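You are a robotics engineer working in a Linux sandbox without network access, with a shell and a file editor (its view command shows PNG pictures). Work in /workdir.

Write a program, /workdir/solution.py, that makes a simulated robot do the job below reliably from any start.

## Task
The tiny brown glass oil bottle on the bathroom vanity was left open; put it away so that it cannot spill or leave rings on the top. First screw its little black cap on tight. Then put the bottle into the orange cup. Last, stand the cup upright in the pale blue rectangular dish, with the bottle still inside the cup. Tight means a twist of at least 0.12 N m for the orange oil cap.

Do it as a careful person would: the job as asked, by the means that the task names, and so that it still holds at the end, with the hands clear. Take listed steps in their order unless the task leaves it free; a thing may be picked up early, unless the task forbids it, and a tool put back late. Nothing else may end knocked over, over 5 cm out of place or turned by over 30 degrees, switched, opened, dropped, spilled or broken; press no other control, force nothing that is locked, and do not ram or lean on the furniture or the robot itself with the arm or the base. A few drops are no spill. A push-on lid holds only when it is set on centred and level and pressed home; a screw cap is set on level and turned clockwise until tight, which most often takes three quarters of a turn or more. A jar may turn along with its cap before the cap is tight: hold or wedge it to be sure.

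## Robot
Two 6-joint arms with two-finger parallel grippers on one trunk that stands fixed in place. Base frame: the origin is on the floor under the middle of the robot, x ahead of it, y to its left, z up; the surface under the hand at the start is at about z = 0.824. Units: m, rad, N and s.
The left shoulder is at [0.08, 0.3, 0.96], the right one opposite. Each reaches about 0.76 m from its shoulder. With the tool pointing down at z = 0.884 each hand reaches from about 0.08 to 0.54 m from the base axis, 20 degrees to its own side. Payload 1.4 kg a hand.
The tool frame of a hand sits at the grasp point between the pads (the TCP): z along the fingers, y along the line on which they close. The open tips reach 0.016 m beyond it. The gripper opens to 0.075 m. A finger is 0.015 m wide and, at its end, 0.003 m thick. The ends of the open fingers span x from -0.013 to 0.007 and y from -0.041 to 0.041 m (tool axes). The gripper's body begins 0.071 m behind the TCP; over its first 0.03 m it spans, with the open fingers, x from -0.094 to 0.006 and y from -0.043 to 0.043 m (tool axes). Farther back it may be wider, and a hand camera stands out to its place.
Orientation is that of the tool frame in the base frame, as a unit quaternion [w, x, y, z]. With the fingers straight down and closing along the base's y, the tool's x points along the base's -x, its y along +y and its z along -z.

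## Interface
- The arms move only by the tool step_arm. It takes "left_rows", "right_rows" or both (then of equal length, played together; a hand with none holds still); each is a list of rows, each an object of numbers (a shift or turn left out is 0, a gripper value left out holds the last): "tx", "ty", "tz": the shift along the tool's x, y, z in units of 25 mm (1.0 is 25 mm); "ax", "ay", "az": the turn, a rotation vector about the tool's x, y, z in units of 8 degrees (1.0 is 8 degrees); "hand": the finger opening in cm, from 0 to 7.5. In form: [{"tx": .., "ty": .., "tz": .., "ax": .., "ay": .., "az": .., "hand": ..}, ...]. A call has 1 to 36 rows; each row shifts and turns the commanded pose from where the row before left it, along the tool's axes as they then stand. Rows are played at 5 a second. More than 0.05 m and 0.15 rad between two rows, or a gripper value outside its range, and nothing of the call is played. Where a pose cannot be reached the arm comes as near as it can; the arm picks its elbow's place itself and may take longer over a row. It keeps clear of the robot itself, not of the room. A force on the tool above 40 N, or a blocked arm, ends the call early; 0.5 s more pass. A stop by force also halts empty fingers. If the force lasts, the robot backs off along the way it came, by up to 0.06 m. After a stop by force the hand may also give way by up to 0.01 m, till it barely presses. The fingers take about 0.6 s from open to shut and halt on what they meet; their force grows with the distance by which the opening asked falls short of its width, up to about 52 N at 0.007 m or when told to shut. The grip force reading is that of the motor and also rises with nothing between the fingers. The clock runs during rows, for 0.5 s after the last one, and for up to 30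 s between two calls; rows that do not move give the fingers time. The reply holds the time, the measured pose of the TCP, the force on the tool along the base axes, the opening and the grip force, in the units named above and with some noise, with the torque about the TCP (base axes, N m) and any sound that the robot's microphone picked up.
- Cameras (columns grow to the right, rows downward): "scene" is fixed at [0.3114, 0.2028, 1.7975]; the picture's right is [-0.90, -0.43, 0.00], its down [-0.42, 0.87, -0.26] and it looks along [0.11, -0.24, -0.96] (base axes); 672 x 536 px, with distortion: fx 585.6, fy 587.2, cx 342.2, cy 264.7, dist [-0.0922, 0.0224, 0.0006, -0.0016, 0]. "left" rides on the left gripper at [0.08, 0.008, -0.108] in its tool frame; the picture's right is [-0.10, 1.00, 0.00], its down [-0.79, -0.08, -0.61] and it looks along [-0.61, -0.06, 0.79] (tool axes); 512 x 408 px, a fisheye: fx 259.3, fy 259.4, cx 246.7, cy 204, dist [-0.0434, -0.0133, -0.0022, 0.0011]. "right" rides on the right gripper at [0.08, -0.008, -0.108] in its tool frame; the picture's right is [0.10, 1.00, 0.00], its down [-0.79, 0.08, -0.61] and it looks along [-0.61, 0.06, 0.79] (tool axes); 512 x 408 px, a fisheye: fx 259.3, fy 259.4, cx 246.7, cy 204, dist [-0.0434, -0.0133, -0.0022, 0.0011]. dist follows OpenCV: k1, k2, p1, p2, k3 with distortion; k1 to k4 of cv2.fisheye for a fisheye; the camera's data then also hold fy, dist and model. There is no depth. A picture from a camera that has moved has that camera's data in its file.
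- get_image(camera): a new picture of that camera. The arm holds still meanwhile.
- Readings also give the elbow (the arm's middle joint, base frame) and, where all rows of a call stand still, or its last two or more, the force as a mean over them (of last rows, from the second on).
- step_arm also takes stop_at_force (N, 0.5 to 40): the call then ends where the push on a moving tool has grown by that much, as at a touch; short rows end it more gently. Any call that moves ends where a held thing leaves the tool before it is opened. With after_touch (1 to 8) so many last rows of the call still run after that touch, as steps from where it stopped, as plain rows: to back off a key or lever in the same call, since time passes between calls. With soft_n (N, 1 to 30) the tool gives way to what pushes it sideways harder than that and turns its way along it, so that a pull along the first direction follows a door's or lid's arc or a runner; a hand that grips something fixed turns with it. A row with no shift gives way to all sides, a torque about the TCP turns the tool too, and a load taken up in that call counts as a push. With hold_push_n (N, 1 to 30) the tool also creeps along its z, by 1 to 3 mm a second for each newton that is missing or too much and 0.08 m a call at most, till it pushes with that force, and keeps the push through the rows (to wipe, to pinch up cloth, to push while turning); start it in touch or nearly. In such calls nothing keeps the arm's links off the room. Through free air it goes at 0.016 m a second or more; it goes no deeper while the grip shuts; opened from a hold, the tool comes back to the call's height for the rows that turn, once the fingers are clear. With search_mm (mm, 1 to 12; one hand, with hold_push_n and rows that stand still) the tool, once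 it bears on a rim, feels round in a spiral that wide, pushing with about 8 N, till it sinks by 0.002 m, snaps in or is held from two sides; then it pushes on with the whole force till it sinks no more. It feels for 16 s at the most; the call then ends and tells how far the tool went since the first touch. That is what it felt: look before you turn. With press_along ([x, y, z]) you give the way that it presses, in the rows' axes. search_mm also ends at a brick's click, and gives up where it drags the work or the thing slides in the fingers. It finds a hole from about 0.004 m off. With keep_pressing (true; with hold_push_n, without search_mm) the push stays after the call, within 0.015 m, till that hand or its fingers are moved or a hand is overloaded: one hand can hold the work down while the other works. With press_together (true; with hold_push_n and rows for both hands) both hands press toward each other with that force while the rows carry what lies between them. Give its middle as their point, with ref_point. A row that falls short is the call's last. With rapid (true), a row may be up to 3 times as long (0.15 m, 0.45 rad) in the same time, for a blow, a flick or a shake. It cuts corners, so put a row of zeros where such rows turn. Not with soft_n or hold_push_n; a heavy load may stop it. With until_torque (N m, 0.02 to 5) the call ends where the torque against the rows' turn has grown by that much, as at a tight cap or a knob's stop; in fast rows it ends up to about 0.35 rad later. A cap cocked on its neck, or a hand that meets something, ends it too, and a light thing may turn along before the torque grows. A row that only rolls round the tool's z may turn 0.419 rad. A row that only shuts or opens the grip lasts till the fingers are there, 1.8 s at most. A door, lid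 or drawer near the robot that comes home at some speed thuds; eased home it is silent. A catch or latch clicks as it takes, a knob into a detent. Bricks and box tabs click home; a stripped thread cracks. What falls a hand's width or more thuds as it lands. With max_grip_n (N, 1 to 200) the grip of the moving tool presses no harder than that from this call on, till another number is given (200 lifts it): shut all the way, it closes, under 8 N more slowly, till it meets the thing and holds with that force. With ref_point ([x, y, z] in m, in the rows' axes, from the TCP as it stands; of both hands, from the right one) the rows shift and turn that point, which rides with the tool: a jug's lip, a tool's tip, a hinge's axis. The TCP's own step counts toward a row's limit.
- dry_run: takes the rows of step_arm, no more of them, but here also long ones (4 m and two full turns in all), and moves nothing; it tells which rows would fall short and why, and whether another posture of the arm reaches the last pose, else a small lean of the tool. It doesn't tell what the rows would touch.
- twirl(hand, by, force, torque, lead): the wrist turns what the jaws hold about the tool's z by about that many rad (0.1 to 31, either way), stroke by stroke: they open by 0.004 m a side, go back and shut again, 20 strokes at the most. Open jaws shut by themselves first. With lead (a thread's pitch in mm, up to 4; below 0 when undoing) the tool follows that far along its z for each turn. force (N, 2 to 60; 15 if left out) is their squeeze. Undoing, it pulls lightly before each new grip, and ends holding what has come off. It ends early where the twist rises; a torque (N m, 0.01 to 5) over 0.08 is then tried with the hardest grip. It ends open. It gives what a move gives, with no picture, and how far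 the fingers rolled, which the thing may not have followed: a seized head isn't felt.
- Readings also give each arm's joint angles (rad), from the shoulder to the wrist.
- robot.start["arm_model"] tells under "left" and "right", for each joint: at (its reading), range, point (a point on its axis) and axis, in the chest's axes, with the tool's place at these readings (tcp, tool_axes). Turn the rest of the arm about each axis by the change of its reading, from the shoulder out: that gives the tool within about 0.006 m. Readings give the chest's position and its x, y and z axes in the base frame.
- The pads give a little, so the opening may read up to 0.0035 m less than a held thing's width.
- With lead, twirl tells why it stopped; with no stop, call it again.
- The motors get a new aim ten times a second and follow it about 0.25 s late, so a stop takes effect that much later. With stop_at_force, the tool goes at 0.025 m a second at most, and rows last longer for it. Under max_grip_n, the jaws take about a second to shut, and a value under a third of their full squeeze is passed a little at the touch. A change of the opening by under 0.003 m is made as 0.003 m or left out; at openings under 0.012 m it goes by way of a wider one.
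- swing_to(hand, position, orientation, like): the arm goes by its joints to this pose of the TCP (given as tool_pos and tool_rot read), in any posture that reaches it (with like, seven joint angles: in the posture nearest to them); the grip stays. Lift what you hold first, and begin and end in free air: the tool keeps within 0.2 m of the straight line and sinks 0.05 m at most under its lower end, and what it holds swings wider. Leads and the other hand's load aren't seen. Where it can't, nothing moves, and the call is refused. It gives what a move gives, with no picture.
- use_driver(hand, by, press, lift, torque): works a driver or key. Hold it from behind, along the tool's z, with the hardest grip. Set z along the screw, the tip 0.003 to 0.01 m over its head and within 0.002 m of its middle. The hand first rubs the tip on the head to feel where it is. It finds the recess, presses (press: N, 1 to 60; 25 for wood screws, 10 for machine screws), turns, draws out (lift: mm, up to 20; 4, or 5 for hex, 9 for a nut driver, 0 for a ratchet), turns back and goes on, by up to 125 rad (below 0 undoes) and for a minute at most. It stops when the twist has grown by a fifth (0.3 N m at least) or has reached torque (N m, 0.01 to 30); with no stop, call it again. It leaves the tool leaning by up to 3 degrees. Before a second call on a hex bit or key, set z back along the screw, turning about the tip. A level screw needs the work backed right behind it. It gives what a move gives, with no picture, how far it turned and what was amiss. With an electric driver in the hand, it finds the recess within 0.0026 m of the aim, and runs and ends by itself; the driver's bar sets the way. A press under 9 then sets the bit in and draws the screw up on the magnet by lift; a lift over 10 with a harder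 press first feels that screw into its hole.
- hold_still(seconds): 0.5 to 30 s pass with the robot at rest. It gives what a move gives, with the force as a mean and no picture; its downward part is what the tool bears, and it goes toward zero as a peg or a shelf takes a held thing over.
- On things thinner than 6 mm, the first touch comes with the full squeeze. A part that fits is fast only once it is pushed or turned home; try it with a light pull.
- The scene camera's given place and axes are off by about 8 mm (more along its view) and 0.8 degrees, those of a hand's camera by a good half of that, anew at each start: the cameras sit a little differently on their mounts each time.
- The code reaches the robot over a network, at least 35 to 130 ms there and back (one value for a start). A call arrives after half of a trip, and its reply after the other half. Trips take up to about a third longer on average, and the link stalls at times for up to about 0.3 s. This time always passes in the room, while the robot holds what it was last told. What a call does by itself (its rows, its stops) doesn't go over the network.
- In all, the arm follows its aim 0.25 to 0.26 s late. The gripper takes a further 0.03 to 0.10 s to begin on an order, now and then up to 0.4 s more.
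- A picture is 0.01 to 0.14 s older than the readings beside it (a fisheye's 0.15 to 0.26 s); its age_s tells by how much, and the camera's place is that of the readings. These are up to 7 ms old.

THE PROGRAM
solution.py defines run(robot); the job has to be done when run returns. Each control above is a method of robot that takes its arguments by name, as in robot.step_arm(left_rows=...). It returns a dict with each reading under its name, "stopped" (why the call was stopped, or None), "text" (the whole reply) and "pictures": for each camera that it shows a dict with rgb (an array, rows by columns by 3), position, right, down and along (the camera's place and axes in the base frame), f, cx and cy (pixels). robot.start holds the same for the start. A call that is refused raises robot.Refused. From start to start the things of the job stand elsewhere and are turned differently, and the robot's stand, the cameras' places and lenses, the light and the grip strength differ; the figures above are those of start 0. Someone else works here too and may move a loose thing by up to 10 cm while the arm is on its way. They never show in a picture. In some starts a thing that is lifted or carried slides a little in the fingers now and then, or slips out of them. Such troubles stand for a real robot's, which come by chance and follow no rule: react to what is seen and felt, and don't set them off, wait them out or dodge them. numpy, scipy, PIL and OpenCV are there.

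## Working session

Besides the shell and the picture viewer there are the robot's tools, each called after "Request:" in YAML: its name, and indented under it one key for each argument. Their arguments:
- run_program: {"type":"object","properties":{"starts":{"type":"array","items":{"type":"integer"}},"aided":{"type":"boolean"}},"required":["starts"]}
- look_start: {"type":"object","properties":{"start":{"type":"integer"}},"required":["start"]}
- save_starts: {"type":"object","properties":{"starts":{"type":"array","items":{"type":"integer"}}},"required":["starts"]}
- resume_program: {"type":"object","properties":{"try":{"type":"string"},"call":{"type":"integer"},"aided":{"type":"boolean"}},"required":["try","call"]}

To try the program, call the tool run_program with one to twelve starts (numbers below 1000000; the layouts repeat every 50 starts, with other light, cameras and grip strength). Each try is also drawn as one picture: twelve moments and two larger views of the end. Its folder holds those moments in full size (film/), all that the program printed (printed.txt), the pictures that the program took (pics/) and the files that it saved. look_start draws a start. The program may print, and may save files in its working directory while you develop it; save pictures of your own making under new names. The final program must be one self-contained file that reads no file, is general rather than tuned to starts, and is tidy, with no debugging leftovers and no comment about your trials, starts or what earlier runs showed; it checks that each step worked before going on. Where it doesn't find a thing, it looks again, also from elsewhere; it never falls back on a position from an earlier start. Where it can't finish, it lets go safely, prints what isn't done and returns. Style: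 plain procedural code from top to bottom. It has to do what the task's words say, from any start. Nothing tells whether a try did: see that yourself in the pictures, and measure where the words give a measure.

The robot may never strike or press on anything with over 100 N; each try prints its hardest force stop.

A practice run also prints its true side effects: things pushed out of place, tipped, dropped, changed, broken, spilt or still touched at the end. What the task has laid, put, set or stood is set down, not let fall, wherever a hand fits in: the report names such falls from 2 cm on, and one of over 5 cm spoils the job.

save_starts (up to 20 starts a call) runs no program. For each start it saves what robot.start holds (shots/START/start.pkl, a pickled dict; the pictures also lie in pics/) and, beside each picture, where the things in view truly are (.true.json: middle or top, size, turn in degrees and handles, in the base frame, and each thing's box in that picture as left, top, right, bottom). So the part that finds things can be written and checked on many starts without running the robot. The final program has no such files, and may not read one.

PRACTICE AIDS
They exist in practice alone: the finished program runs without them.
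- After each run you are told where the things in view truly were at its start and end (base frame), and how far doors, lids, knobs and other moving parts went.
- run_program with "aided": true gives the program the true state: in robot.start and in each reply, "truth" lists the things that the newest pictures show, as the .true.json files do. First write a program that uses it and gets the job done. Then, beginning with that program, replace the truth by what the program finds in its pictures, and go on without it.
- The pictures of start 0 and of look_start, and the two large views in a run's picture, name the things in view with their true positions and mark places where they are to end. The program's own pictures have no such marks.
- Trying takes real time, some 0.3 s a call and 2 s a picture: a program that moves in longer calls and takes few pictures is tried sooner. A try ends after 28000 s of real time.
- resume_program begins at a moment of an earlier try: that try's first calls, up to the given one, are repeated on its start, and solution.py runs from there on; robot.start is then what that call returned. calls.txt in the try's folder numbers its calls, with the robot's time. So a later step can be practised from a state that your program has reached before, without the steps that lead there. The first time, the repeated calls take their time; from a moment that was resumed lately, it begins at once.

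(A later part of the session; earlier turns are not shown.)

```bash
cd /workdir && cat src/a_base.py src/b_see.py
```

```text
"""Cap the oil bottle, put it into the orange cup and stand the cup in the blue dish.

Every picture is matched against the outlines of the things and the fingers. That gives the things' places
and also how far the arms and cameras are off their readings. The steps of the job, at the end of this file,
each check their result; after any trouble the hands let go, and the job goes on from the first step not done.
"""
import functools

import cv2
import numpy as np
from scipy.ndimage import gaussian_filter, map_coordinates
from scipy.spatial import ConvexHull
from scipy.spatial.transform import Rotation

MM = 0.001
DEG = np.pi / 180
UP = np.array([0.0, 0.0, 1.0])
HANDS = ("left", "right")
JOINTS = [0, 1, 3, 4, 5, 6]
TOP = 0.829

S = {}


# ---------------------------------------------------------------- geometry
# A pose is a pair (position, rotation matrix).

def unit(v):
    return v / (np.linalg.norm(v, axis=-1, keepdims=True) + 1e-12)


def turn(v):
    """Rotation matrix of a rotation vector."""
    return cv2.Rodrigues(np.asarray(v, float))[0]


def turn_of(R):
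    """Rotation vector of a rotation matrix."""
    return Rotation.from_matrix(R).as_rotvec()


def compose(a, b):
    return a[0] + a[1] @ b[0], a[1] @ b[1]


def inverse(a):
    return -a[1].T @ a[0], a[1].T


def apply(pose, points):
    return points @ pose[1].T + pose[0]


def shifted(pose, by):
    return pose[0] + np.asarray(by, float), pose[1]


def turned_about(pose, point, vector):
    R = turn(vector)
    return point + R @ (pose[0] - point), R @ pose[1]


def difference(a, b):
    """Shift and turn, in base axes, that lead from pose b to pose a."""
    return np.r_[a[0] - b[0], turn_of(a[1] @ b[1].T)]


def between(a, b, t):
    d = difference(b, a) * t
    return a[0] + d[:3], turn(d[3:]) @ a[1]


def heading(angle):
    return np.array([np.cos(angle), np.sin(angle), 0.0])


def bearing(v):
    return np.arctan2(v[1], v[0])


def tool_at(point, axes, depth):
    """The tool's pose with these axes that has this point between its pads, depth beyond the TCP."""
    return point - axes[:, 2] * depth, axes


def flat_distance(a, b):
    return float(np.linalg.norm((a - b)[:2]))


def leaning(azimuth, tilt):
    """Tool axes with the fingers tilted from straight down toward azimuth, closing level."""
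    return turn(UP * azimuth) @ turn([0, -tilt, 0]) @ np.diag([-1.0, 1.0, -1.0])


def lying_axes(direction):
    """The axes of a thing that lies on its side with its top this way."""
    return turn(UP * direction) @ turn([0, np.pi / 2, 0])


def azimuth_of(pose):
    return bearing(pose[1][:, 2] - pose[1][:, 0])


def tilt_of(pose):
    return np.arctan2(-pose[1][2, 0], -pose[1][2, 2])


# ---------------------------------------------------------------- shapes
# A shape is a list of convex parts, each given by its corners.

def lathe(profile):
    a = np.linspace(0, 2 * np.pi, 48, endpoint=False)
    return np.vstack([np.c_[r * np.cos(a), r * np.sin(a), np.full(48, h)] for r, h in profile]) * MM


def slab(levels):
    return np.array([[x, y, z] for xs, ys, z in levels for x in xs for y in ys], float) * MM


SHAPES = {
    "cap": [lathe([(9.1, 0), (9.1, 15.0), (8.3, 15.8)])],
    "bottle": [lathe([(11.8, 0), (13.6, 2), (13.6, 40), (12.4, 42.7), (7, 49.2)]),
               lathe([(6.9, 49), (6.9, 52)]), lathe([(6, 51), (6, 60)])],
    "cup": [lathe([(26.9, 0), (27.8, 1.5), (33.4, 85.1)])],
}
DISH = np.array([65, 45, 20]) * MM
LABEL_TOP = 37 * MM
NECK_TOP = 60 * MM
CAP_SEAT = 50.5 * MM
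CUP_FLOOR = 6 * MM
CUP_MOUTH = 31.5 * MM
DISH_FLOOR = 7 * MM
DISH_CELL = 3 * MM


def radius(name):
    return max(part[:, 0].max() for part in S["shape"][name])


def height(name):
    return max(part[:, 2].max() for part in S["shape"][name])


# What a hand's camera sees of a finger's edge: tool x, distance from the pad, tool z.
FINGER_EDGE = np.array([[-39.75, 0, -35.81], [-17.52, 0, -1.12], [-4.15, 0, 14.11], [6.08, 0, 13.99],
                        [6.15, 2.55, 14.84], [7.32, 6.75, -13.87], [8.74, 20.35, -50.32]]) * MM


def hand_shape(width):
    """The fingers, the gripper's body, its motors and the camera on its stalk, in tool axes."""
    levels = [((-6, 6.5), 2.6, 15), ((-28, 7.3), 7, -14), ((-47, 8), 17, -38), ((-66, 8), 22, -50), ((-94, 8), 26, -58)]
    parts = [slab([(xs, (side * width / MM / 2, side * (width / MM / 2 + thick)), z)
                   for xs, thick, z in levels[i:i + 2]]) for side in (-1, 1) for i in range(4)]
    wide = max(43, width / MM / 2 + 27)
    boxes = [((-94, 7), (-wide, wide), -57, -72), ((-94, 6), (-43, 43), -72, -88), ((-94, -76), (-20, 20), -88, -110),
             ((-78, -10), (-34, 34), -88, -190), ((-12, 72), (-14, 14), -116, -130), ((69, 101), (-22, 22), -105, -139)]
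    return parts + [slab([(xs, ys, near), (xs, ys, far)]) for xs, ys, near, far in boxes]


# ---------------------------------------------------------------- arms

def read_pose(hand):
    w, x, y, z = S["now"][hand + "_tool_rot"]
    return np.array(S["now"][hand + "_tool_pos"]), Rotation.from_quat([x, y, z, w]).as_matrix()


def read_joints(hand):
    return np.array(S["now"][hand + "_joint angles"])[JOINTS]


def opening(hand):
    return S["now"][hand + "_width"]


def load_arm(start, hand):
    model = start["arm_model"][hand]
    chest = np.array(start["chest position"]), np.array(start["chest axes"]).T
    axes = Rotation.from_matrix(np.array(model["tool_axes"]).T).as_matrix()
    return {"at": np.array(model["at"])[JOINTS], "range": np.array(model["range"])[JOINTS],
            "points": apply(chest, np.array(model["point"])[JOINTS]),
            "axes": unit(np.array(model["axis"])[JOINTS]) @ chest[1].T,
            "tool": compose(chest, (np.array(model["tcp"]), axes))}


def chain(hand, q):
    """The tool's pose at joint angles q, with a point on each joint's axis and that axis."""
    arm = S["arm"][hand]
    frame, points, axes = (np.zeros(3), np.eye(3)), [], []
    for point, axis, angle in zip(arm["points"], arm["axes"], q - arm["at"]):
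        points.append(apply(frame, point))
        axes.append(frame[1] @ axis)
        frame = turned_about(frame, points[-1], axes[-1] * angle)
    return compose(frame, arm["tool"]), np.array(points), np.array(axes)


def solve_joints(hand, pose, q=None):
    """Joint angles that give this pose with the elbow up, or None."""
    arm = S["arm"][hand]
    low, high = arm["range"][:, 0] - 0.1, arm["range"][:, 1] + 0.1
    low[2] = 0.25
    q = arm["at"] if q is None else q
    for _ in range(25):
        tool, points, axes = chain(hand, q)
        error = difference(pose, tool) * [1, 1, 1, 0.2, 0.2, 0.2]
        if np.linalg.norm(error) < 2e-5:
            return q
        J = np.vstack([np.cross(axes, tool[0] - points).T, 0.2 * axes.T])
        step = J.T @ np.linalg.solve(J @ J.T + 1e-5 * np.eye(6), error)
        q, before = np.clip(q + step * min(1, 0.5 / np.abs(step).max()), low, high), q
        if np.abs(q - before).max() < 1e-5:
            break
    return None


def reachable(hand, pose):
    """Whether the arm takes this true pose with some room left in every joint, and its wrist clear of the chest."""
    q = solve_joints(hand, pose)
    if q is None:
        return False
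    q, limits = q - value(("zero", hand)), S["arm"][hand]["range"]
    wrist = chain(hand, q)[1][3]
    if wrist[0] < 0.188 and wrist[2] < 1.02:
        return False
    return bool(np.all(q > limits[:, 0] + 0.08) and np.all(q < limits[:, 1] - 0.08) and q[2] > 0.45)


def shoulder(hand):
    return S["arm"][hand]["points"][0]


# ---------------------------------------------------------------- belief
# One Gaussian holds what is unknown: how the joints and cameras differ from their readings,
# and where the things are. A thing's pose is kept in the base frame or in the hand that holds it.

def add_unknown(name, spread, mean=0.0):
    n, k = len(S["x"]), len(spread)
    S["slot"][name] = slice(n, n + k)
    S["x"] = np.r_[S["x"], np.zeros(k) + mean]
    S["P"] = np.pad(S["P"], (0, k))
    S["P"][n:, n:] = np.diag(np.square(spread))


def reset_unknown(name, mean, spread):
    s = S["slot"][name]
    S["x"][s] = mean
    S["P"][s, :] = S["P"][:, s] = 0
    S["P"][s, s] = np.diag(np.square(spread))


def loosen(name, spread):
    s = S["slot"][name]
    S["P"][s, s] += np.diag(np.square(spread))


def value(name, x=None):
    return (S["x"] if x is None else x)[S["slot"][name]]


PLAY = np.array([0.13, 0.08, 0.1, 0.12, 0.14, 0.14]) * DEG
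BACKLASH = np.array([0.18, 0.0, 0.04, 0.08, 0.1, 0.05]) * DEG


def posture(hand, q, side):
    """What the errors of an arm depend on: its joints' axes, their load and the side of their play."""
    tool, points, axes = chain(hand, q)
    weights = [(points[2], 2, 15.0), (points[3], 3, 10.0), ((points[5] + tool[0]) / 2, 6, 10.0)]
    load = sum(weight * (np.cross(at - points, -UP) * axes).sum(1) * (np.arange(6) < last)
               for at, last, weight in weights)
    return {"q": q, "points": points, "axes": axes, "load": load, "side": side}


def joint_errors(hand, stance, x=None):
    sag = np.r_[0, value(("sag", hand), x), 0, 0] * (stance["load"] - [0, 6, 3.5, 0.4, 0, 0])
    return value(("zero", hand), x) + value(("play", hand), x) + sag - BACKLASH * stance["side"]


def note_posture(hand):
    """Follows the joints: each one that has moved has a new place within its play."""
    q, old = read_joints(hand), S["stance"][hand]
    moved = q - old["q"]
    keep = np.exp(-np.maximum(np.abs(moved) - 0.001, 0) / 0.03)
    s = S["slot"]["play", hand]
    S["x"][s] *= keep
    S["P"][s, :] *= keep[:, None]
    S["P"][:, s] *= keep
    loosen(("play", hand), PLAY * np.sqrt(1 - keep ** 2))
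    S["stance"][hand] = posture(hand, q, np.clip(old["side"] + moved / 0.004, -1, 1))


def tool_pose(hand, x=None, read=None):
    """Where the tool truly is."""
    stance = S["stance"][hand]
    pose = read or S["read"][hand]
    for point, axis, error in list(zip(stance["points"], stance["axes"], joint_errors(hand, stance, x)))[::-1]:
        pose = turned_about(pose, point, axis * error)
    return pose


def as_read(hand, pose):
    """The reading that the tool will have when it truly is at this pose."""
    q = solve_joints(hand, pose, S["stance"][hand]["q"])
    stance = S["stance"][hand] if q is None else posture(hand, q, S["stance"][hand]["side"])
    for point, axis, error in list(zip(stance["points"], stance["axes"], joint_errors(hand, stance)))[::-1]:
        pose = turned_about(pose, point, -axis * error)
    return pose


def local_pose(name, x=None):
    v = value(name, x)
    return v[:3].copy(), turn(v[3:]) @ S["axes"][name]


def thing_pose(name, x=None):
    holder = S["holder"][name]
    return compose(tool_pose(holder, x), local_pose(name, x)) if holder else local_pose(name, x)


def place_of(name):
    return thing_pose(name)[0]


def slopes(pose_at):
    """How a pose shifts and turns with each unknown."""
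    x, (p, R) = S["x"], pose_at(S["x"])
    J = np.zeros((6, len(x)))
    for i, step in enumerate(np.eye(len(x)) * 1e-6):
        p2, R2 = pose_at(x + step)
        M = R2 @ R.T
        J[:, i] = np.r_[p2 - p, M[2, 1], M[0, 2], M[1, 0]] / 1e-6
    return J


def hand_over(name, holder):
    """From now on the thing rides with this hand (None: it stays where it is)."""
    def local(x):
        pose = thing_pose(name, x)
        return compose(inverse(tool_pose(holder, x)), pose) if holder else pose
    s, (p, R) = S["slot"][name], local(S["x"])
    F = np.eye(len(S["x"]))
    F[s] = slopes(local)
    S["P"] = F @ S["P"] @ F.T
    S["x"][s], S["axes"][name], S["holder"][name] = np.r_[p, 0, 0, 0], R, holder
    loosen(name, [1e-4] * 6)


def stand_at(name, place, spread, floor=TOP):
    """Believes the thing to stand upright at about this place."""
    S["holder"][name], S["axes"][name] = None, np.eye(3)
    reset_unknown(name, [place[0], place[1], floor, 0, 0, 0],
                  [spread, spread, 0.2 * MM if floor == TOP else 2 * MM] + [0.1 * DEG] * 3)
    S["known"].add(name)


def lay_at(name, pose):
    """Believes the thing to lie on its side at about this pose."""
    S["holder"][name], S["axes"][name] = None, lying_axes(bearing(pose[1][:, 2]))
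    reset_unknown(name, [*pose[0][:2], TOP + radius(name), 0, 0, 0], [0.03, 0.03, 0.5 * MM, DEG, DEG, 10 * DEG])
    S["known"].add(name)


def lean_of(name):
    return np.arccos(np.clip(thing_pose(name)[1][2, 2], -1, 1))


def learn(J, error, spread):
    """Takes in a linear measurement of the unknowns."""
    gain = S["P"] @ J.T @ np.linalg.inv(J @ S["P"] @ J.T + np.diag(np.square(spread)))
    S["x"] = S["x"] + gain @ error
    S["P"] = S["P"] - gain @ J @ S["P"]
    S["P"] = (S["P"] + S["P"].T) / 2


def begin(robot):
    start = robot.start
    S.clear()
    S.update(robot=robot, now=start, x=np.zeros(0), P=np.zeros((0, 0)), slot={}, axes={}, holder={},
             known=set(), arm={}, stance={}, read={}, aim={}, mount={}, white={}, rays={}, vanity=None, dish=None,
             shape=dict(SHAPES), loose=set(SHAPES), grip={}, taken_from={}, taken_at={}, done=set(), turned=0.0)
    for hand in HANDS:
        S["arm"][hand] = load_arm(start, hand)
        S["stance"][hand] = posture(hand, read_joints(hand), np.zeros(6))
        S["read"][hand] = S["aim"][hand] = read_pose(hand)
        S["mount"][hand] = compose(inverse(read_pose(hand)), stated_pose(start["pictures"][hand]))
        add_unknown(("zero", hand), np.array([0.6, 0.8, 1.2, 1.5, 1.8, 2.0]) * DEG)
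        add_unknown(("sag", hand), np.array([0.08, 0.15, 0.3]) * DEG, np.array([0.02, 0.2, 0.2]) * DEG)
        add_unknown(("play", hand), PLAY)
        add_unknown(("camera", hand), [4 * MM, 4 * MM, 8 * MM] + [0.35 * DEG] * 3)
    add_unknown(("camera", "scene"), [7 * MM, 7 * MM, 14 * MM] + [0.7 * DEG] * 3)
    for name in SHAPES:
        add_unknown(name, [1.0] * 6)
        S["holder"][name], S["axes"][name] = None, np.eye(3)


# ---------------------------------------------------------------- cameras

def stated_pose(picture):
    axes = np.array([picture["right"], picture["down"], picture["along"]]).T
    return np.array(picture["position"]), Rotation.from_matrix(axes).as_matrix()


def camera_pose(view, x=None):
    name = view["camera"]
    v = value(("camera", name), x)
    pose = compose(tool_pose(name, x), S["mount"][name]) if name in HANDS else stated_pose(view)
    return compose(pose, (v[:3], turn(v[3:])))


def bend(angle, k):
    a2 = angle * angle
    return angle * (1 + a2 * (k[0] + a2 * (k[1] + a2 * (k[2] + a2 * k[3]))))


def project(view, camera, points):
    """Pixels of points given in the frame in which the camera has this pose."""
    v, k = (points - camera[0]) @ camera[1], view["dist"]
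    if view["model"] == "fisheye":
        r = np.hypot(v[..., 0], v[..., 1]) + 1e-12
        scale = bend(np.minimum(np.arctan2(r, v[..., 2]), 1.7), k) / r
        u, w = v[..., 0] * scale, v[..., 1] * scale
    else:
        depth = np.maximum(v[..., 2], 0.02)
        a, b = v[..., 0] / depth, v[..., 1] / depth
< truncated lines 423-554 >
...keep], ways[keep], trust[keep]


def paint(view, camera, parts):
    mask = np.zeros(view["lit"].shape, np.uint8)
    for part in parts:
        if ((part - camera[0]) @ camera[1][:, 2]).max() > 0.01:
            pixels = project(view, camera, part_outline(part, camera[0], 0.02)[0])
            cv2.fillPoly(mask, [np.round(np.clip(pixels, -2000, 2000)).astype(np.int32)], 1)
    return mask


def grown(mask, by):
    return cv2.dilate(mask, cv2.getStructuringElement(cv2.MORPH_ELLIPSE, (2 * by + 1, 2 * by + 1))) > 0


def covered(view, name, x):
    """The pixels where the hands hide this thing, or the vanity's edge does for a camera that hangs below it."""
    camera, mask = camera_pose(view, x), ~view["lit"]
    for hand in HANDS:
        own = hand == view["camera"]
        if own or hand != S["holder"].get(name) or name == "cup" or view["camera"] == "scene":
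            parts = hand_shape(opening(hand))[:10 if own else None]
            mask = mask | grown(paint(view, compose(inverse(tool_pose(hand, x)), camera), parts), 2 if own else 4)
        if view["camera"] == "scene":
            joints = S["stance"][hand]["points"]
            block = slab([((-45, 45), (-45, 45), z) for z in (-45, 45)])
            links = [np.vstack([a + block, b + block]) for a, b in zip(joints, joints[1:])]
            mask = mask | (paint(view, camera, links) > 0)
    below = TOP + 4 * MM - camera[0][2]
    if below > 0:
        eye, axes = compose(inverse(S["vanity"]), camera)
        rays = fisheye_rays(view) @ axes.T
        crossing = eye[:2] + rays[..., :2] * below / np.maximum(rays[..., 2:], 1e-3)
        mask = mask | (rays[..., 2] < 0) | (crossing.min(-1) > -4 * MM)
    return mask


def clear_pixels(view, name, x=None):
    """Where the outline of this thing, or of the fingers, can show."""
    camera = camera_pose(view, x)
    hidden = ~view["lit"] if name == "fingers" else covered(view, name, x)
    for other in S["known"] - {name}:
        pose = thing_pose(other, x)
        if other == "cup" and name in S["known"]:
            place = thing_pose(name, x)[0]
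            if flat_distance(place, camera[0]) < flat_distance(pose[0], camera[0]) - radius("cup"):
                continue
        hidden = hidden | grown(paint(view, compose(inverse(pose), camera), S["shape"][other]), 2)
    return (~hidden).astype(np.uint8)


def seen_from(view, name, x=None):
    """The camera's pose in the frame of a thing, or in that of its own tool for the fingers."""
    frame = tool_pose(view["camera"], x) if name == "fingers" else thing_pose(name, x)
    return compose(inverse(frame), camera_pose(view, x))


def pixel_slopes(view, camera, points):
    """How the pixels of these points move as the camera shifts and turns."""
    pixels = project(view, camera, points)
    return np.stack([(project(view, (camera[0] + e[:3], turn(e[3:]) @ camera[1]), points) - pixels) / 1e-6
                     for e in np.eye(6) * 1e-6], -1)


def outline_score(view, name, pixels, normals, trust, clear, least_visible=0.3):
    """The share of the visible outline that the picture bears out."""
    gap = normals * (2.5 if name == "cup" else 1.8)
    weight = sample(clear, pixels) * trust
    fits = contrast(name, sample(view["colour"], pixels - gap), sample(view["colour"], pixels + gap))
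    return (fits * weight).sum(-1) / np.maximum(weight.sum(-1), least_visible * trust.sum())


def find_edges(view, name, pixels, normals, reach):
    """How far along each normal the thing's edge lies, and how sure that is."""
    steps = np.arange(-reach - 2, reach + 2.01, 0.5)
    along = pixels[:, None] + normals[:, None] * steps[:, None]
    raw, colour = sample(view["raw"], along), sample(view["colour"], along)
    slope = np.linalg.norm(raw[:, 2:] - raw[:, :-2], axis=2)
    fits = contrast(name, colour[:, :-8], colour[:, 8:])
    best = np.argmax(slope[:, 3:-3] * fits * np.exp(-0.5 * (steps[4:-4] / reach) ** 2), axis=1)
    rows = np.arange(len(best))
    near = best[:, None] + np.arange(7)
    peak = slope[rows, best + 3]
    weights = np.maximum(slope[rows[:, None], near] - 0.3 * peak[:, None], 0) + 1e-9
    return (weights * steps[near + 1]).sum(1) / weights.sum(1), fits[rows, best] * ramp(peak, 4, 25)


def rough_match(view, name, J, x, P, widest):
    """Slides the outline as far as it is in doubt, by widest pixels at most, and pulls x to the best fit."""
    camera, clear = seen_from(view, name, x), clear_pixels(view, name, x)
    points, ways, trust = outline_of(view, name, camera, 60)
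    pixels, normals = pixels_and_normals(view, camera, points, ways)
    moves = pixel_slopes(view, camera, points) @ J
    middle = pixels - pixels.mean(0)
    H = np.vstack([moves.mean(0), np.einsum("ij,ijk->k", middle, moves) / (middle ** 2).sum()])
    spread = np.sqrt(np.diag(H @ P @ H.T))
    size = np.sqrt((middle ** 2).sum(1).mean())
    spans = np.minimum(3.5 * spread * [1, 1, size] + [3, 3, 0], [widest, widest, 0.25 * size])
    grids = [np.arange(-(span // 1.5), span // 1.5 + 1) * 1.5 for span in spans]
    tries = np.stack(np.meshgrid(*grids), -1).reshape(-1, 3) / [1, 1, size]
    scores = np.concatenate([outline_score(view, name, pixels + part[:, None, :2] + middle * part[:, None, 2:],
                                           normals, trust, clear)
                             for part in np.array_split(tries, len(tries) // 3000 + 1)])
    scores -= 0.006 * ((tries / (spread + [1, 1, 1 / size])) ** 2).sum(1)
    if scores.max() < 0.25:
        return x, P
    gain = P @ H.T @ np.linalg.inv(H @ P @ H.T + np.diag([1.0, 1.0, 2 / size ** 2]))
    return x + gain @ tries[np.argmax(scores)], P - gain @ H @ P


def fit_outlines(view, names, J, widest=60):
    """The belief that best explains the edges of these things; how well each fits, and how much of it shows."""
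    x, P, n = S["x"], S["P"], len(S["x"])
    for name in names:
        x, P = rough_match(view, name, J[name], x, P, widest)
    slack = np.tile([0.25, 0.2, 0.2] if view["camera"] in HANDS else [0.6, 1.0, 1.0], len(names))
    prior = np.diag(np.r_[np.zeros(n), slack ** -2.0])
    prior[:n, :n] = np.linalg.inv(S["P"])
    state, mean = np.r_[x, 0 * slack], np.r_[S["x"], 0 * slack]
    for reach in (4, 3, 2, 2):
        rows, offsets, weights, shares = [], [], [], []
        for i, name in enumerate(names):
            camera = seen_from(view, name, state[:n])
            points, ways, trust = outline_of(view, name, camera)
            pixels, normals = pixels_and_normals(view, camera, points, ways)
            visible = trust * sample(clear_pixels(view, name, state[:n]), pixels)
            offset, sure = find_edges(view, name, pixels, normals, reach)
            A = np.zeros((len(points), len(state)))
            A[:, :n] = np.einsum("ij,ijk->ik", normals, pixel_slopes(view, camera, points)) @ J[name]
            A[:, n + 3 * i:n + 3 * i + 3] = np.c_[np.ones(len(points)), normals]
            rows.append(A)
            offsets.append(offset - A[:, n:] @ state[n:])
            weights.append(visible * sure ** 2 * min(0.5, 40 / len(points)) / 0.35 ** 2)
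            shares.append((visible / trust.sum(), sure))
        A, offset, weight = np.vstack(rows), np.concatenate(offsets), np.concatenate(weights)
        step = np.zeros(len(state))
        for tolerance in (0.6, 0.4, 0.3, 0.3, 0.3):
            w = weight / (1 + ((offset - A @ step) / (tolerance * reach)) ** 2) ** 2
            information = prior + A.T @ (A * w[:, None])
            step = np.linalg.solve(information, A.T @ (w * offset) - prior @ (state - mean))
        state = state + step
    fits = {}
    for name, A, offset, (visible, sure) in zip(names, rows, offsets, shares):
        good = visible * (sure > 0.3) * (np.abs(offset - A @ step) < 1.0)
        fits[name] = good.sum() / (visible.sum() + 1e-9), visible.sum()
    return state[:n], np.linalg.inv(information)[:n, :n], fits


LEAST_FIT = {"fingers": 0.3, "cup": 0.5, "bottle": 0.4, "cap": 0.55}


def share_in_view(view, name):
    camera = seen_from(view, name)
    points, _, trust = outline_of(view, name, camera)
    return np.average(sample(clear_pixels(view, name), project(view, camera, points)), weights=trust)


def study(view):
    """Corrects the belief by one picture. For each thing in view it tells whether it is where it was thought."""
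    names = ["fingers"] if view["camera"] in HANDS else []
    names += [name for name in ("cup", "bottle", "cap") if name in S["known"] and share_in_view(view, name) > 0.25]
    J = {name: slopes(lambda x: seen_from(view, name, x)) for name in names}
    found = {}
    while names:
        x, P, fits = fit_outlines(view, names, J)
        worst = min(names, key=lambda name: fits[name][0] / LEAST_FIT[name] * (fits[name][1] > 0.2))
        if fits[worst][0] >= LEAST_FIT[worst] and fits[worst][1] > 0.2:
            S["x"], S["P"] = x, (P + P.T) / 2
            break
        if fits[worst][1] > 0.2:
            found[worst] = False
        names.remove(worst)
    found.update({name: True for name in names})
    return found


# ---------------------------------------------------------------- finding things
# The vanity's frame lies on its near right corner, with x into the top and y along the front edge.

def grid(xs, ys, z=0.0):
    x, y = np.meshgrid(xs, ys, indexing="ij")
    return np.stack([x, y, np.full_like(x, z)], -1)


def best_edge(view, origin, angles, offsets, span):
    """The straight line, given by its normal's bearing and its offset, with the bright top on its far side."""
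    level = np.log(view["colour"].max(-1) + 10)
    bright, best = np.percentile(level, 90), (-1, 0, 0)
    for angle in angles:
        frame = origin, turn(UP * angle)
        seen = sample(level, project(view, camera_pose(view), apply(frame, grid(offsets, span))))
        step = (seen[4:] - seen[:-4]) * (seen[:-4] > 0)
        scores = (np.sqrt(ramp(step, 0.1, 1.0)) * ramp(seen[4:], bright - 0.45, bright - 0.25)).mean(1)
        best = max(best, (scores.max(), angle, offsets[2 + np.argmax(scores)]))
    return best


def find_vanity(view):
    """Finds the two edges that face the robot: the front one, which runs off to the left, and the right one."""
    ahead = np.array([0.5, 0, TOP])
    offsets, span = np.arange(-0.35, 0.15, 0.003), np.arange(-0.3, 0.3, 0.005)
    _, angle, _ = best_edge(view, ahead, np.arange(-80, 5, 1.5) * DEG, offsets, span)
    _, angle, offset = best_edge(view, ahead, angle + np.arange(-1.5, 1.6, 0.25) * DEG, offsets, span)
    front = ahead + heading(angle) * offset
    offsets, span = np.arange(-0.5, 0.1, 0.003), np.arange(-0.3, 0, 0.005)
    _, side, offset = best_edge(view, front, [angle + np.pi / 2], offsets, span)
    S["vanity"] = front + heading(side) * offset, turn(UP * angle)


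def on_ledge(points):
    """Whether these points lie over the part of the top that runs round the front and right of the basin."""
    x, y, _ = np.moveaxis(apply(inverse(S["vanity"]), points), -1, 0)
    return (x > 0) & (y > 0) & (y < 0.65) & (x < np.where(y < 0.14, 0.34, 0.16))


def search(view, name, rests, near=None):
    """How well this thing's outline fits the picture at best, and where on the top, in one of these poses of rest."""
    camera, clear = camera_pose(view), clear_pixels(view, name)
    hints = grown((likeness(name, view["colour"]) > 0.4) * clear, 12 if name == "cup" else 3)
    offsets = grid(np.arange(-14, 15, 2), np.arange(-14, 15, 2)).reshape(-1, 3) * MM @ S["vanity"][1].T
    cells = apply(S["vanity"], grid(np.arange(0.015, 0.25, 0.03), np.arange(0.015, 0.65, 0.03))).reshape(-1, 3)
    if near is not None:
        cells = cells[np.linalg.norm(cells - near, axis=1) < 0.14]
    best = 0.0, None
    for pose in (shifted(rest, cell) for cell in cells[on_ledge(cells)] for rest in rests):
        if sample(hints, project(view, camera, apply(pose, UP * 0.7 * height(name)) + offsets)).any():
            eye = compose(inverse(pose), camera)
            points, ways, trust = outline_of(view, name, eye, 40)
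            pixels, normals = pixels_and_normals(view, eye, points + (offsets @ pose[1])[:, None], ways)
            scores = outline_score(view, name, pixels, normals, trust, clear, 0.65)
            if scores.max() > best[0]:
                best = scores.max(), shifted(pose, offsets[np.argmax(scores)])
    return best


def find_thing(view, name, near):
    """The pose in which the picture shows this thing, or None. The capped bottle may also have fallen over."""
    score, pose = search(view, name, [(0 * UP, np.eye(3))], near)
    if name == "bottle" and "cap on" in S["done"] and score < 0.85:
        lying = [(UP * radius(name) - heading(angle) * 0.7 * height(name), lying_axes(angle))
                 for angle in np.arange(0, 360, 15) * DEG]
        other_score, other = search(view, name, lying, near)
        if other_score > max(score + 0.1, 0.72):
            score, pose = other_score, other
    return pose if score > (0.75 if name == "cap" else 0.6) else None


def dish_scores(view, points, angles):
    """How well a rectangle of the dish's size, at each of these points and turns, matches a pale blue patch."""
    camera = camera_pose(view)
    pixels = project(view, camera, points + UP * 0.8 * DISH[2])
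    clear = sample(clear_pixels(view, "dish"), pixels) * (unit(camera[0] - points)[..., 2] > 0.55)
    logs = np.log(sample(view["colour"], pixels) + 10)
    blue = logs[..., 2] - logs[..., 0]
    pale = (blue < 0.45) & (logs.max(-1) > np.percentile(logs.max(-1), 90) - 0.9)
    layers = np.dstack([clear] + [clear * pale * ramp(blue, least, 1.4 * least) for least in (0.04, 0.07, 0.11)])
    scores = []
    for angle in angles:
        beyond = (np.abs(grid(*[np.arange(-32, 33) * DISH_CELL] * 2) @ turn(UP * angle))[..., :2] - DISH[:2]).max(-1)
        inside = ramp(-beyond, -DISH_CELL / 2, DISH_CELL / 2)
        inner, outer = (cv2.filter2D(layers.astype(np.float32), -1, part / part.sum())
                        for part in (inside, (1 - inside) * (beyond < 12 * MM)))
        scores.append((inner[..., 1:] / np.maximum(inner[..., :1], 0.8)
                       - 0.7 * outer[..., 1:] / np.maximum(outer[..., :1], 0.1)).max(-1))
    return np.array(scores)


def find_dish(view):
    """Keeps the dish where it was thought unless the picture clearly shows it elsewhere. Tells whether it does."""
    points = apply(S["vanity"], grid(np.arange(-0.1, 0.45, DISH_CELL), np.arange(-0.1, 0.7, DISH_CELL)))
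    angles, least = np.arange(0, np.pi, 5 * DEG), 0.74
    scores = dish_scores(view, points, angles) * on_ledge(points)
    if S["dish"]:
        steps = np.arange(-36, 37) * DISH_CELL
        least = max(least, dish_scores(view, apply(S["dish"], grid(steps, steps)), [0])[0, 35:38, 35:38].max() + 0.08)
    if scores.max() < least:
        return False
    best = np.unravel_index(np.argmax(scores), scores.shape)
    S["dish"] = points[best[1:]], S["vanity"][1] @ turn(UP * angles[best[0]])
    return True
```

```bash
cd /workdir && cat src/d_look.py; cat /tmp/p1.py; cat tools/plan0.py; cat tools/held.py
```

```text
# ---------------------------------------------------------------- looking

def look(camera):
    """Corrects the belief by a new picture and seeks what is missing.

    Gives the things that it shows in their places, and those that it shows to have been moved.
    """
    if camera in HANDS:
        come_to_rest(camera)
    view = take_view(camera)
    found, moved = study(view), set()
    for name in ("cup", "bottle", "cap"):
        if name in S["loose"] and not found.get(name) and (name in found or name not in S["known"]):
            old = place_of(name) if name in S["known"] else None
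            S["known"].discard(name)
            pose = find_thing(view, name, old) if name != "cap" or "bottle" in S["known"] else None
            if pose and (old is None or flat_distance(pose[0], old) > 4 * MM):
                if pose[1][2, 2] > 0.5:
                    stand_at(name, pose[0], 0.03)
                else:
                    lay_at(name, pose)
                found[name] = refine(view, name)
                moved.add(name)
            elif old is not None:
                S["known"].add(name)
    if (camera == "scene" or not S["dish"]) and find_dish(view):
        moved.add("dish")
    return {name for name in found if found[name]}, moved


def refine(view, name):
    """Fits one newly found thing to the picture."""
    x, P, fits = fit_outlines(view, [name], {name: slopes(lambda x: seen_from(view, name, x))}, 8)
    if fits[name][0] < LEAST_FIT[name]:
        S["known"].discard(name)
        return False
    S["x"], S["P"] = x, (P + P.T) / 2
    return True


def view_from(hand, target, swing, tilt, distance):
    """Looks at a point with a hand's camera, from so far round from the line to the shoulder."""
    axes = leaning(bearing(target - shoulder(hand)) + swing * DEG, tilt * DEG)
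    sight = axes @ turn([0, -0.4, 0]) @ UP
    for extra in (0, 0.03, 0.06, 0.1):
        pose = target - sight * (distance + extra) - axes @ S["mount"][hand][0], axes
        if reachable(hand, pose) and clearances(hand, pose, opening(hand)).min() > 0.035 and pose[0][2] > TOP + 0.08:
            travel(hand, pose)
            return look(hand)[0]
    return set()


def park(hand):
    if np.linalg.norm(tool_pose(hand)[0] - parked(hand)[0]) > 0.02:
        travel(hand, parked(hand))


def missing(names):
    return [name for name in names if not (S["dish"] if name == "dish" else name in S["known"])]


def locate(*names):
    """Makes sure that these things are found, looking from above and then along the top with the hands."""
    free = [hand for hand in HANDS if hand not in S["holder"].values()]
    for hand in free:
        park(hand)
    S["known"] -= S["loose"].intersection(names) - look("scene")[0]
    views = [("left", 0.06, 0.45, 0, 25), ("left", 0.06, 0.2, 0, 25), ("right", 0.14, 0.1, 0, 20),
             ("left", 0.06, 0.45, -25, 45), ("left", 0.06, 0.25, 25, 45), ("right", 0.06, 0.2, -20, 45)]
    for hand, deep, along, swing, tilt in views:
        if hand in free and missing(names):
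            view_from(hand, apply(S["vanity"], np.array([deep, along, 0.02])), swing, tilt, 0.28)
            park(hand)
    if missing(names):
        raise Trouble("not to be seen on the top: " + ", ".join(missing(names)))


def survey():
    """Finds the things and looks at them from several sides, which also shows how far the arms are off."""
    for hand in HANDS:
        go(hand, *raised(tool_pose(hand), 0.15), parked(hand))
    find_vanity(take_view("scene"))
    locate("cup", "bottle")
    for hand, views in (("left", [("cup", 0, 25, 0.25), ("bottle", -8, 20, 0.24), ("cup", -15, 50, 0.24)]),
                        ("right", [("bottle", 0, 15, 0.22), ("bottle", -20, 40, 0.24), ("bottle", 8, 45, 0.2)])):
        for name, swing, tilt, distance in views:
            if name in S["known"]:
                view_from(hand, place_of(name) + UP * 0.03, swing, tilt, distance)
        park(hand)
    find_vanity(take_view("scene"))
    S["dish"] = None
    locate("dish")
    S["done"].add("things found")


exec(open('/workdir/tools/plan0.py').read())
setup(19)
for h in HANDS:
    q=solve_joints(h,parked(h)); p=parked(h); x,y,z,w=Rotation.from_matrix(p[1]).as_quat()
    take_reply(dict(S['now'],**{h+'_tool_pos':list(p[0]),h+'_tool_rot':[w,x,y,z],h+'_joint angles':list(np.insert(q,2,0))}))
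b=place_of('bottle'); print('bottle',vf(b),'cup',vf(place_of('cup')),'dish',vf(S['dish'][0])); tilt=plan_cap()[1]
print('hold here',bool(plan_hold(b,tilt,.009)),bool(plan_hold(b,tilt,.005))); g=place_to_hold(tilt); print('goal',vf(g))
for h in HANDS:
    for t in (20,30,40,50,60): print(h,t,np.round(best_azimuth(h,GRIPS['waist'],b,t*DEG,LOW),3).tolist(),np.round(best_azimuth(h,GRIPS['waist'],g,t*DEG,LOW),3).tolist())
import pickle,sys,json,time
exec(''.join(open('/workdir/src/'+f).read() for f in ('a_base.py','b_see.py','c_move.py','d_look.py','e_job.py','f_cap.py','g_run.py')))
np.set_printoptions(precision=1,suppress=True,linewidth=220)
TN={'orange oil cap':'cap','orange oil bottle':'bottle','orange cup':'cup','soap dish':'dish'}
class Fake:
    def __init__(s,k):
        s.start=pickle.load(open(f'/workdir/shots/{k}/start.pkl','rb')); s.truth={}
        for c in('scene','left','right'):
            for t in json.load(open(f'/workdir/shots/{k}/pics/000_{c}.true.json'))['things']:
                if t['name'] in TN: s.truth[TN[t['name']]]=t
    def get_image(s,camera): return s.start
def setup(k):
    r=Fake(k); begin(r); S['loose']={'cup','bottle','cap'}
    v=take_view('scene'); find_vanity(v)
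    for n in('cup','bottle','cap'):
        if n in r.truth: stand_at(n,r.truth[n]['centre'],.001)
    d=r.truth['dish']; S['dish']=(np.array([*d['centre'][:2],TOP]),turn(UP*d['yaw']*DEG))
    return r
def park_fake():
    for h in HANDS:
        p=parked(h); S['read'][h]=p; S['stance'][h]=posture(h,solve_joints(h,p),np.zeros(6))
def vf(p): return (apply(inverse(S['vanity']),p)[:2]*1e3).round()
"""Offline replay of the held-cup pictures of run 037 start 630739."""
exec(open('/workdir/tools/plan0.py').read())
from PIL import Image
D='/workdir/runs/037_start630739/pics/'
class R:
    start=pickle.load(open('/workdir/shots/630739/start.pkl','rb')); queue=[]
    def get_image(s,camera): return {'pictures':{camera:s.pic}}
rob=R(); begin(rob); S['now']=dict(S['now'])
def load(n,width,cam='right'):
    p=json.load(open(f'{D}{n:03d}_{cam}.json')); p['rgb']=np.array(Image.open(f'{D}{n:03d}_{cam}.png').convert('RGB')); rob.pic=p
    if cam in HANDS:
        pose=compose(stated_pose(p),inverse(S['mount'][cam])); q=solve_joints(cam,pose)
        x,y,z,w=Rotation.from_matrix(pose[1]).as_quat()
        take_reply(dict(S['now'],**{cam+'_tool_pos':list(pose[0]),cam+'_tool_rot':[w,x,y,z],cam+'_joint angles':list(np.insert(q,2,0)),cam+'_width':width}))
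def come_to_rest(h): pass
rob.pic=R.start['pictures']['scene']; find_vanity(take_view('scene'))
stand_at('cup',[.526,.124],.003); S['loose']=set()
def show(tag,o=None):
    f,A=local_pose('cup') if S['holder']['cup'] else thing_pose('cup'); p=thing_pose('cup')
    g=apply(inverse((f,A)),UP*.002)*1e3 if S['holder']['cup'] else 0
    print(tag,o,'foot z %.1f lean %.1f'%((p[0][2]-TOP)*1e3,lean_of('cup')/DEG),'grip point on cup',g)
for n in (25,28,32): load(n,.075); look('right')
loosen('cup',[.003,.003,0,0,0,0])
for n in (254,260,264): load(n,.075); show(n,look('right'))
load(264,.064); take_up('right',GRIPS['cup']); show('taken')
_fit=fit_outlines
def fit_outlines(*a):
    o=_fit(*a); print('    ',{k:np.round(v,2).tolist() for k,v in o[2].items()}); return o
if __name__=='__main__':
  for n in (268,273,279,284):
    load(n,.064); t=time.time()
    try: check_load('right'); show(n,'%.1fs'%(time.time()-t))
    except Trouble as e: show(n,e)
```

```bash
cd /workdir && cat src/e_job.py
```

```text
# ---------------------------------------------------------------- taking and setting down
# A grip: its height on the thing, its depth beyond the TCP, the opening before it, the width it should meet,
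# its force, and the heights between which the thing stands out of the fingers.

GRIPS = {
    "cap": {"thing": "cap", "height": 14 * MM, "depth": 8 * MM, "open": 0.034, "width": 0.0182, "force": 35,
            "bare": (-1, 2 * MM)},
    "waist": {"thing": "bottle", "height": 27 * MM, "depth": 5 * MM, "open": 0.054, "width": 0.027, "force": 35,
              "bare": (44 * MM, 1)},
    "body": {"thing": "bottle", "height": 19 * MM, "depth": 7 * MM, "open": 0.05, "width": 0.027, "force": 50,
             "bare": (44 * MM, 1)},
    "top": {"thing": "bottle", "height": 64 * MM, "depth": 8 * MM, "open": 0.03, "width": 0.0182, "force": 42,
            "bare": (-1, 48 * MM)},
    "lying": {"thing": "bottle", "height": 27 * MM, "depth": 7 * MM, "open": 0.05, "width": 0.027, "force": 40,
              "bare": (44 * MM, 1)},
    "cup": {"thing": "cup", "height": 68 * MM, "depth": 2 * MM, "open": 0.075, "width": 0.064, "force": 25},
}
CAP_TILTS = (30, 35, 40, 45, 50, 55)
WAIST_TILTS = (40, 30, 50, 20)
TOP_TILTS = (25, 30, 35, 40)
CUP_TILTS = (45, 50, 55, 60, 40, 65, 30)
LOW = 0.012


def grip_pose(grip, place, azimuth, tilt):
    return tool_at(place + UP * grip["height"], leaning(azimuth, tilt), grip["depth"])


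def place_for(grip):
    """Where a thing is for this grip: one that lies counts as standing under the part that is gripped."""
    return apply(thing_pose(grip["thing"]), UP * grip["height"]) - UP * grip["height"]


def way_in(grip, azimuth):
    """Where the hand looks from before it closes in, and where it stops on the way, from the grip's pose."""
    if grip is GRIPS["cup"]:
        return [UP * 0.03 - heading(azimuth) * 0.06, UP * 0.008 - heading(azimuth) * 0.035]
    return [UP * 0.07, UP * 0.03] if grip["width"] > 0.02 else [UP * 0.05, UP * 0.018]


def room_for(hand, grip, place, azimuth, tilt, offsets=(), ignore=(), partner=None):
    """The clearance of a grip on a thing at this place, also at these offsets from it; negative if out of reach."""
    poses = [shifted(grip_pose(grip, place, azimuth, tilt), offset) for offset in [0 * UP, *offsets]]
    if not all(reachable(hand, pose) for pose in poses[::-1]):
        return -1.0
    return min(clearances(hand, pose, grip["open"], (grip["thing"], *ignore), partner).min() for pose in poses)


def best_azimuth(hand, grip, place, tilt, lift, ignore=(), least_room=0.008):
    """The best side from which to grip a thing at this place and lift it so far, as merit (-1 if none) and azimuth."""
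    radial = bearing(place - shoulder(hand))
    best = (-1.0, radial)
    for swing in sorted(np.arange(-60, 61, 10) * DEG, key=abs):
        cost = 0.008 * abs(swing)
        if 0.025 - cost > best[0]:
            gap = room_for(hand, grip, place, radial + swing, tilt, way_in(grip, radial + swing) + [UP * lift], ignore)
            if gap > least_room:
                best = max(best, (min(gap, 0.025) - cost, radial + swing))
    return best


def plan_carry(hands, grip, goal, lift, tilts, ignore=()):
    """The hand, tilt and first azimuth that suit both taking a thing and bringing it down at goal, or None.

    If it can be, the goal stays within reach when the thing tips a little in the fingers.
    """
    for slack in np.array([4, 2, 0]) * DEG:
        plans = []
        for hand in hands:
            for rank, tilt in enumerate(np.array(tilts) * DEG):
                merit, azimuth = best_azimuth(hand, grip, place_of(grip["thing"]), tilt, lift)
                for tipped in (slack, 0):
                    if goal is not None and merit > -1:
                        merit = min(merit, best_azimuth(hand, grip, goal, tilt - tipped, lift, ignore)[0])
                if merit > -1:
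                    plans.append((merit - 0.001 * rank, hand, tilt, azimuth))
                if merit > 0.02:
                    break
        if plans:
            return max(plans)[1:]
    return None


def take_up(hand, grip):
    """The thing now rides with the hand, whose fingers have drawn it to their middle."""
    name = grip["thing"]
    S["loose"].discard(name)
    S["grip"][hand], S["taken_from"][name], S["taken_at"][name] = grip, place_of(name), tool_pose(hand)
    hand_over(name, hand)
    loosen(name, [0.7 * MM, 4 * MM, 0.7 * MM, 2 * DEG, 1 * DEG, 2 * DEG])
    foot, axes = local_pose(name)
    J = slopes(lambda x: local_pose(name, x))
    lean = np.cross(axes[:, 2], [0, 1, 0]) @ J[3:]
    learn(np.array([J[1] + grip["height"] * lean, lean]),
          -np.array([foot[1] + grip["height"] * axes[1, 2], axes[1, 2]]), [0.3 * MM, 0.4 * DEG])


def allow_sliding(name, by, tipping):
    """Lets the next picture move a held thing along the pads and tip it about the grip."""
    s, foot = S["slot"][name], local_pose(name)[0]
    pivot = UP * S["grip"][S["holder"][name]]["depth"]
    ways = np.array([[by, 0, 0, 0, 0, 0], [0, 0, by, 0, 0, 0],
                     np.r_[np.cross([0, 1, 0], foot - pivot), 0, 1, 0] * tipping])
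    S["P"][s, s] += ways.T @ ways


def holds(hand, grip):
    return abs(opening(hand) - grip["width"]) < (0.008 if grip is GRIPS["cup"] else 0.003)


def grasp(hand, grip, azimuth, tilt):
    """Closes in on a thing under the eye of the hand's camera and grips it."""
    name = grip["thing"]
    far, near = way_in(grip, azimuth)
    set_fingers(hand, grip["open"])
    travel(hand, shifted(grip_pose(grip, place_for(grip), azimuth, tilt), far))
    seen, moved = look(hand)
    if moved or look("scene")[1]:
        raise Trouble("something has been moved")
    if name not in seen and grip is not GRIPS["lying"]:
        S["known"].discard(name)
        raise Trouble(f"the {name} is not where it was")
    for offset, step in ((near, 0.01), (0 * UP, 0.005)):
        pose = shifted(grip_pose(grip, place_for(grip), azimuth, tilt), offset)
        go(hand, pose, step=step)
        settle(hand, pose, 2 * MM, 2)
        if look(hand)[1]:
            go(hand, shifted(pose, far - offset), step=0.008)
            raise Trouble("something has been moved")
    settle(hand, grip_pose(grip, place_for(grip), azimuth, tilt), (2.5 if grip is GRIPS["cup"] else 1.3) * MM, 2)
    set_fingers(hand, 0, grip["force"])
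    take_up(hand, grip)
    if not holds(hand, grip):
        raise Trouble(f"the fingers did not close on the {name}")


def bringing(name, place, azimuth, axis=UP):
    """The pose of the hand that holds a thing which puts it on this place, along this axis."""
    foot, axes = thing_pose(name)
    righting = unit(np.cross(axes[:, 2], axis)) * np.arccos(min(1.0, axes[:, 2] @ axis))
    pose = turned_about(tool_pose(S["holder"][name]), foot, righting)
    swing = (azimuth - azimuth_of(pose) + np.pi) % (2 * np.pi) - np.pi
    return shifted(turned_about(pose, foot, axis * swing), place - foot)


def see_load(hand):
    """Makes sure that the hand still holds its thing, and sees how that now sits in the fingers."""
    grip = S["grip"][hand]
    name = grip["thing"]
    for by, tipping in ((2 * MM, 1 * DEG), (5 * MM, 6 * DEG)):
        if not holds(hand, grip):
            raise Trouble(f"the {name} has slipped out")
        if name != "cap":
            allow_sliding(name, by, tipping)
        if name in look(hand)[0] or name == "cap":
            break


def cup_has_slid(view):
    """Whether, in the picture of the hand that holds it, the cup's wall no longer reaches above the gripped point."""
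    pose = tool_pose(view["camera"])
    wall = [UP * 0.007 - heading(azimuth_of(pose) + angle) * CUP_MOUTH for angle in np.arange(-25, 26, 5) * DEG]
    pixels = project(view, camera_pose(view), apply(pose, UP * GRIPS["cup"]["depth"]) + np.array(wall))
    return likeness("cup", sample(view["colour"], pixels)).mean() < 0.3


def check_load(hand):
    """Looks at what the hand holds. A cup that has slid is stood down on the spot, to be gripped anew."""
    see_load(hand)
    if S["grip"][hand] is GRIPS["cup"] and cup_has_slid(take_view(hand)):
        touch_down(hand)
        release(hand)
        raise Trouble("the cup has slid in the fingers")


def pick_up(grip, plan):
    """Grips a thing by this plan. Gives the hand that has it."""
    if not plan:
        raise Trouble(f"no hand can take the {grip['thing']} where it has to go")
    hand, tilt, azimuth = plan
    grasp(hand, grip, azimuth, tilt)
    return hand


def raise_to(hand, lift):
    """Lifts what the hand holds straight up, until its foot is so high over the top."""
    rise = TOP + lift - place_of(S["grip"][hand]["thing"])[2]
    stop = rise > 0.003 and command(hand, [shifted(S["aim"][hand], UP * rise)], step=0.008)
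    if stop:
        raise Trouble(f"the {hand} hand was stopped while lifting ({stop})")


def azimuth_for(hand, place, lift, ignore=()):
    """The side from which the hand can bring what it holds upright over this place and down onto it, or None."""
    grip = S["grip"][hand]
    tilt = tilt_of(bringing(grip["thing"], place, azimuth_of(tool_pose(hand))))
    merit, azimuth = best_azimuth(hand, grip, place, tilt + 1 * DEG, lift, ignore, 0.003)
    return azimuth if merit > -1 else None


def carry(hand, place, lift, ignore=(), check=check_load):
    """Carries what the hand holds, upright and so high over the top, to this place."""
    name = S["grip"][hand]["thing"]
    raise_to(hand, lift)
    check(hand)
    azimuth = azimuth_for(hand, place, lift, ignore)
    if azimuth is None:
        raise Trouble(f"the {name}, as it sits in the fingers, cannot be brought to its place")
    goal = bringing(name, np.r_[place[:2], TOP + lift], azimuth)
    travel(hand, goal, goal[0][2] - TOP, step=0.012, swing=0.06)
    check(hand)


def lower(hand, place):
    """Lowers what the hand holds onto this place until it stands."""
    name, azimuth = S["grip"][hand]["thing"], azimuth_of(tool_pose(hand))
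    go(hand, bringing(name, place + UP * 0.008, azimuth), step=0.006)
    settle(hand, bringing(name, place + UP * 0.006, azimuth), 2 * MM, 2)
    ease(hand, -UP * (place_of(name)[2] - place[2] + 0.003))
    if place_of(name)[2] > place[2] + 0.006:
        raise Trouble(f"the {name} does not come down")


def touch_down(hand):
    """Lowers the hand step by step until its thing, however that sits in the fingers, rests on the top."""
    name = S["grip"][hand]["thing"]
    ease(hand, 0 * UP)
    for _ in range(20):
        level = tool_pose(hand)[0][2]
        ease(hand, -UP * 0.008)
        gap = apply(thing_pose(name), S["shape"][name][0])[:, 2].min() - TOP
        if level - tool_pose(hand)[0][2] < 0.004 or gap < -0.006:
            break
    if gap > 0.035:
        raise Trouble(f"the {name} does not come down")


def release(hand, floor=TOP):
    """Opens the fingers on a thing that rests, and draws the hand back."""
    grip, pose = S["grip"].pop(hand), tool_pose(hand)
    rest = thing_pose(grip["thing"])
    set_fingers(hand, grip["open"])
    if rest[1][2, 2] > 0.5:
        stand_at(grip["thing"], rest[0], 3 * MM, floor)
    else:
        lay_at(grip["thing"], rest)
    S["loose"].add(grip["thing"])
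    go(hand, *[shifted(pose, offset) for offset in way_in(grip, azimuth_of(pose))[::-1]], step=0.008)


def leave_at(hand, pose):
    """Brings the hand over this pose, lowers it until its thing rests on the top, and lets go."""
    travel(hand, shifted(pose, UP * 0.02), pose[0][2] + 0.02 - TOP, step=0.012, swing=0.06)
    see_load(hand)
    touch_down(hand)
    release(hand)


def shift_thing(grip, goal, tilts):
    """Stands a thing elsewhere on the top, keeping it just above the top on the way."""
    hand = pick_up(grip, plan_carry(HANDS, grip, goal, LOW, tilts))
    carry(hand, goal, LOW)
    lower(hand, goal)
    release(hand)
    look(hand)
    park(hand)


def front_places(name, depths):
    """Places along the top's front, the nearest to this thing first, and the gap that it would have there."""
    places = apply(S["vanity"], grid(depths, np.arange(0.05, 0.42, 0.02))).reshape(-1, 3)
    return [(place, gaps_to_things(place[None], [name]).min() - radius(name))
            for place in sorted(places, key=lambda place: flat_distance(place, place_of(name)))]


def set_down(hand, wishes):
    """Lifts what the hand holds clear, and stands it on the first free one of these places or else along the front.

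    If it can stand on none of them, it is put back as it was taken.
    """
    name = S["grip"][hand]["thing"]
    load = apply(thing_pose(name), S["shape"][name][0])
    rise = next((rise for rise in np.arange(0, 0.12, 0.004)
                 if gaps_to_things(load + UP * rise, [name]).min() > 0.01), 0.12)
    lift = max(LOW, place_of(name)[2] - TOP + rise)
    for place in wishes + [place for depth in (0.045, 0.03) for place, _ in front_places(name, [depth])]:
        free = abs(place[2] - TOP) < 0.005 and gaps_to_things(place[None], [name]).min() > radius(name) + 0.02
        if free and azimuth_for(hand, place, lift) is not None:
            carry(hand, place, lift, check=see_load)
            touch_down(hand)
            return release(hand)
    leave_at(hand, S["taken_at"][name])


def move_cup(plan):
    """Stands the cup on a place along the front, with room round it, that lets this plan be made."""
    here = place_of("cup")
    places = sorted(front_places("cup", [0.045]),
                    key=lambda entry: 0.1 * flat_distance(entry[0], here) - min(entry[1], 0.065))
    for place, gap in places:
        if gap > 0.012 and flat_distance(place, here) > 0.015:
            value("cup")[:2] = place[:2]
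            helps = plan() is not None
            value("cup")[:2] = here[:2]
            if helps and plan_carry(HANDS, GRIPS["cup"], place, LOW, CUP_TILTS):
                return shift_thing(GRIPS["cup"], place, CUP_TILTS)
    raise Trouble("there is no better place for the cup")
```

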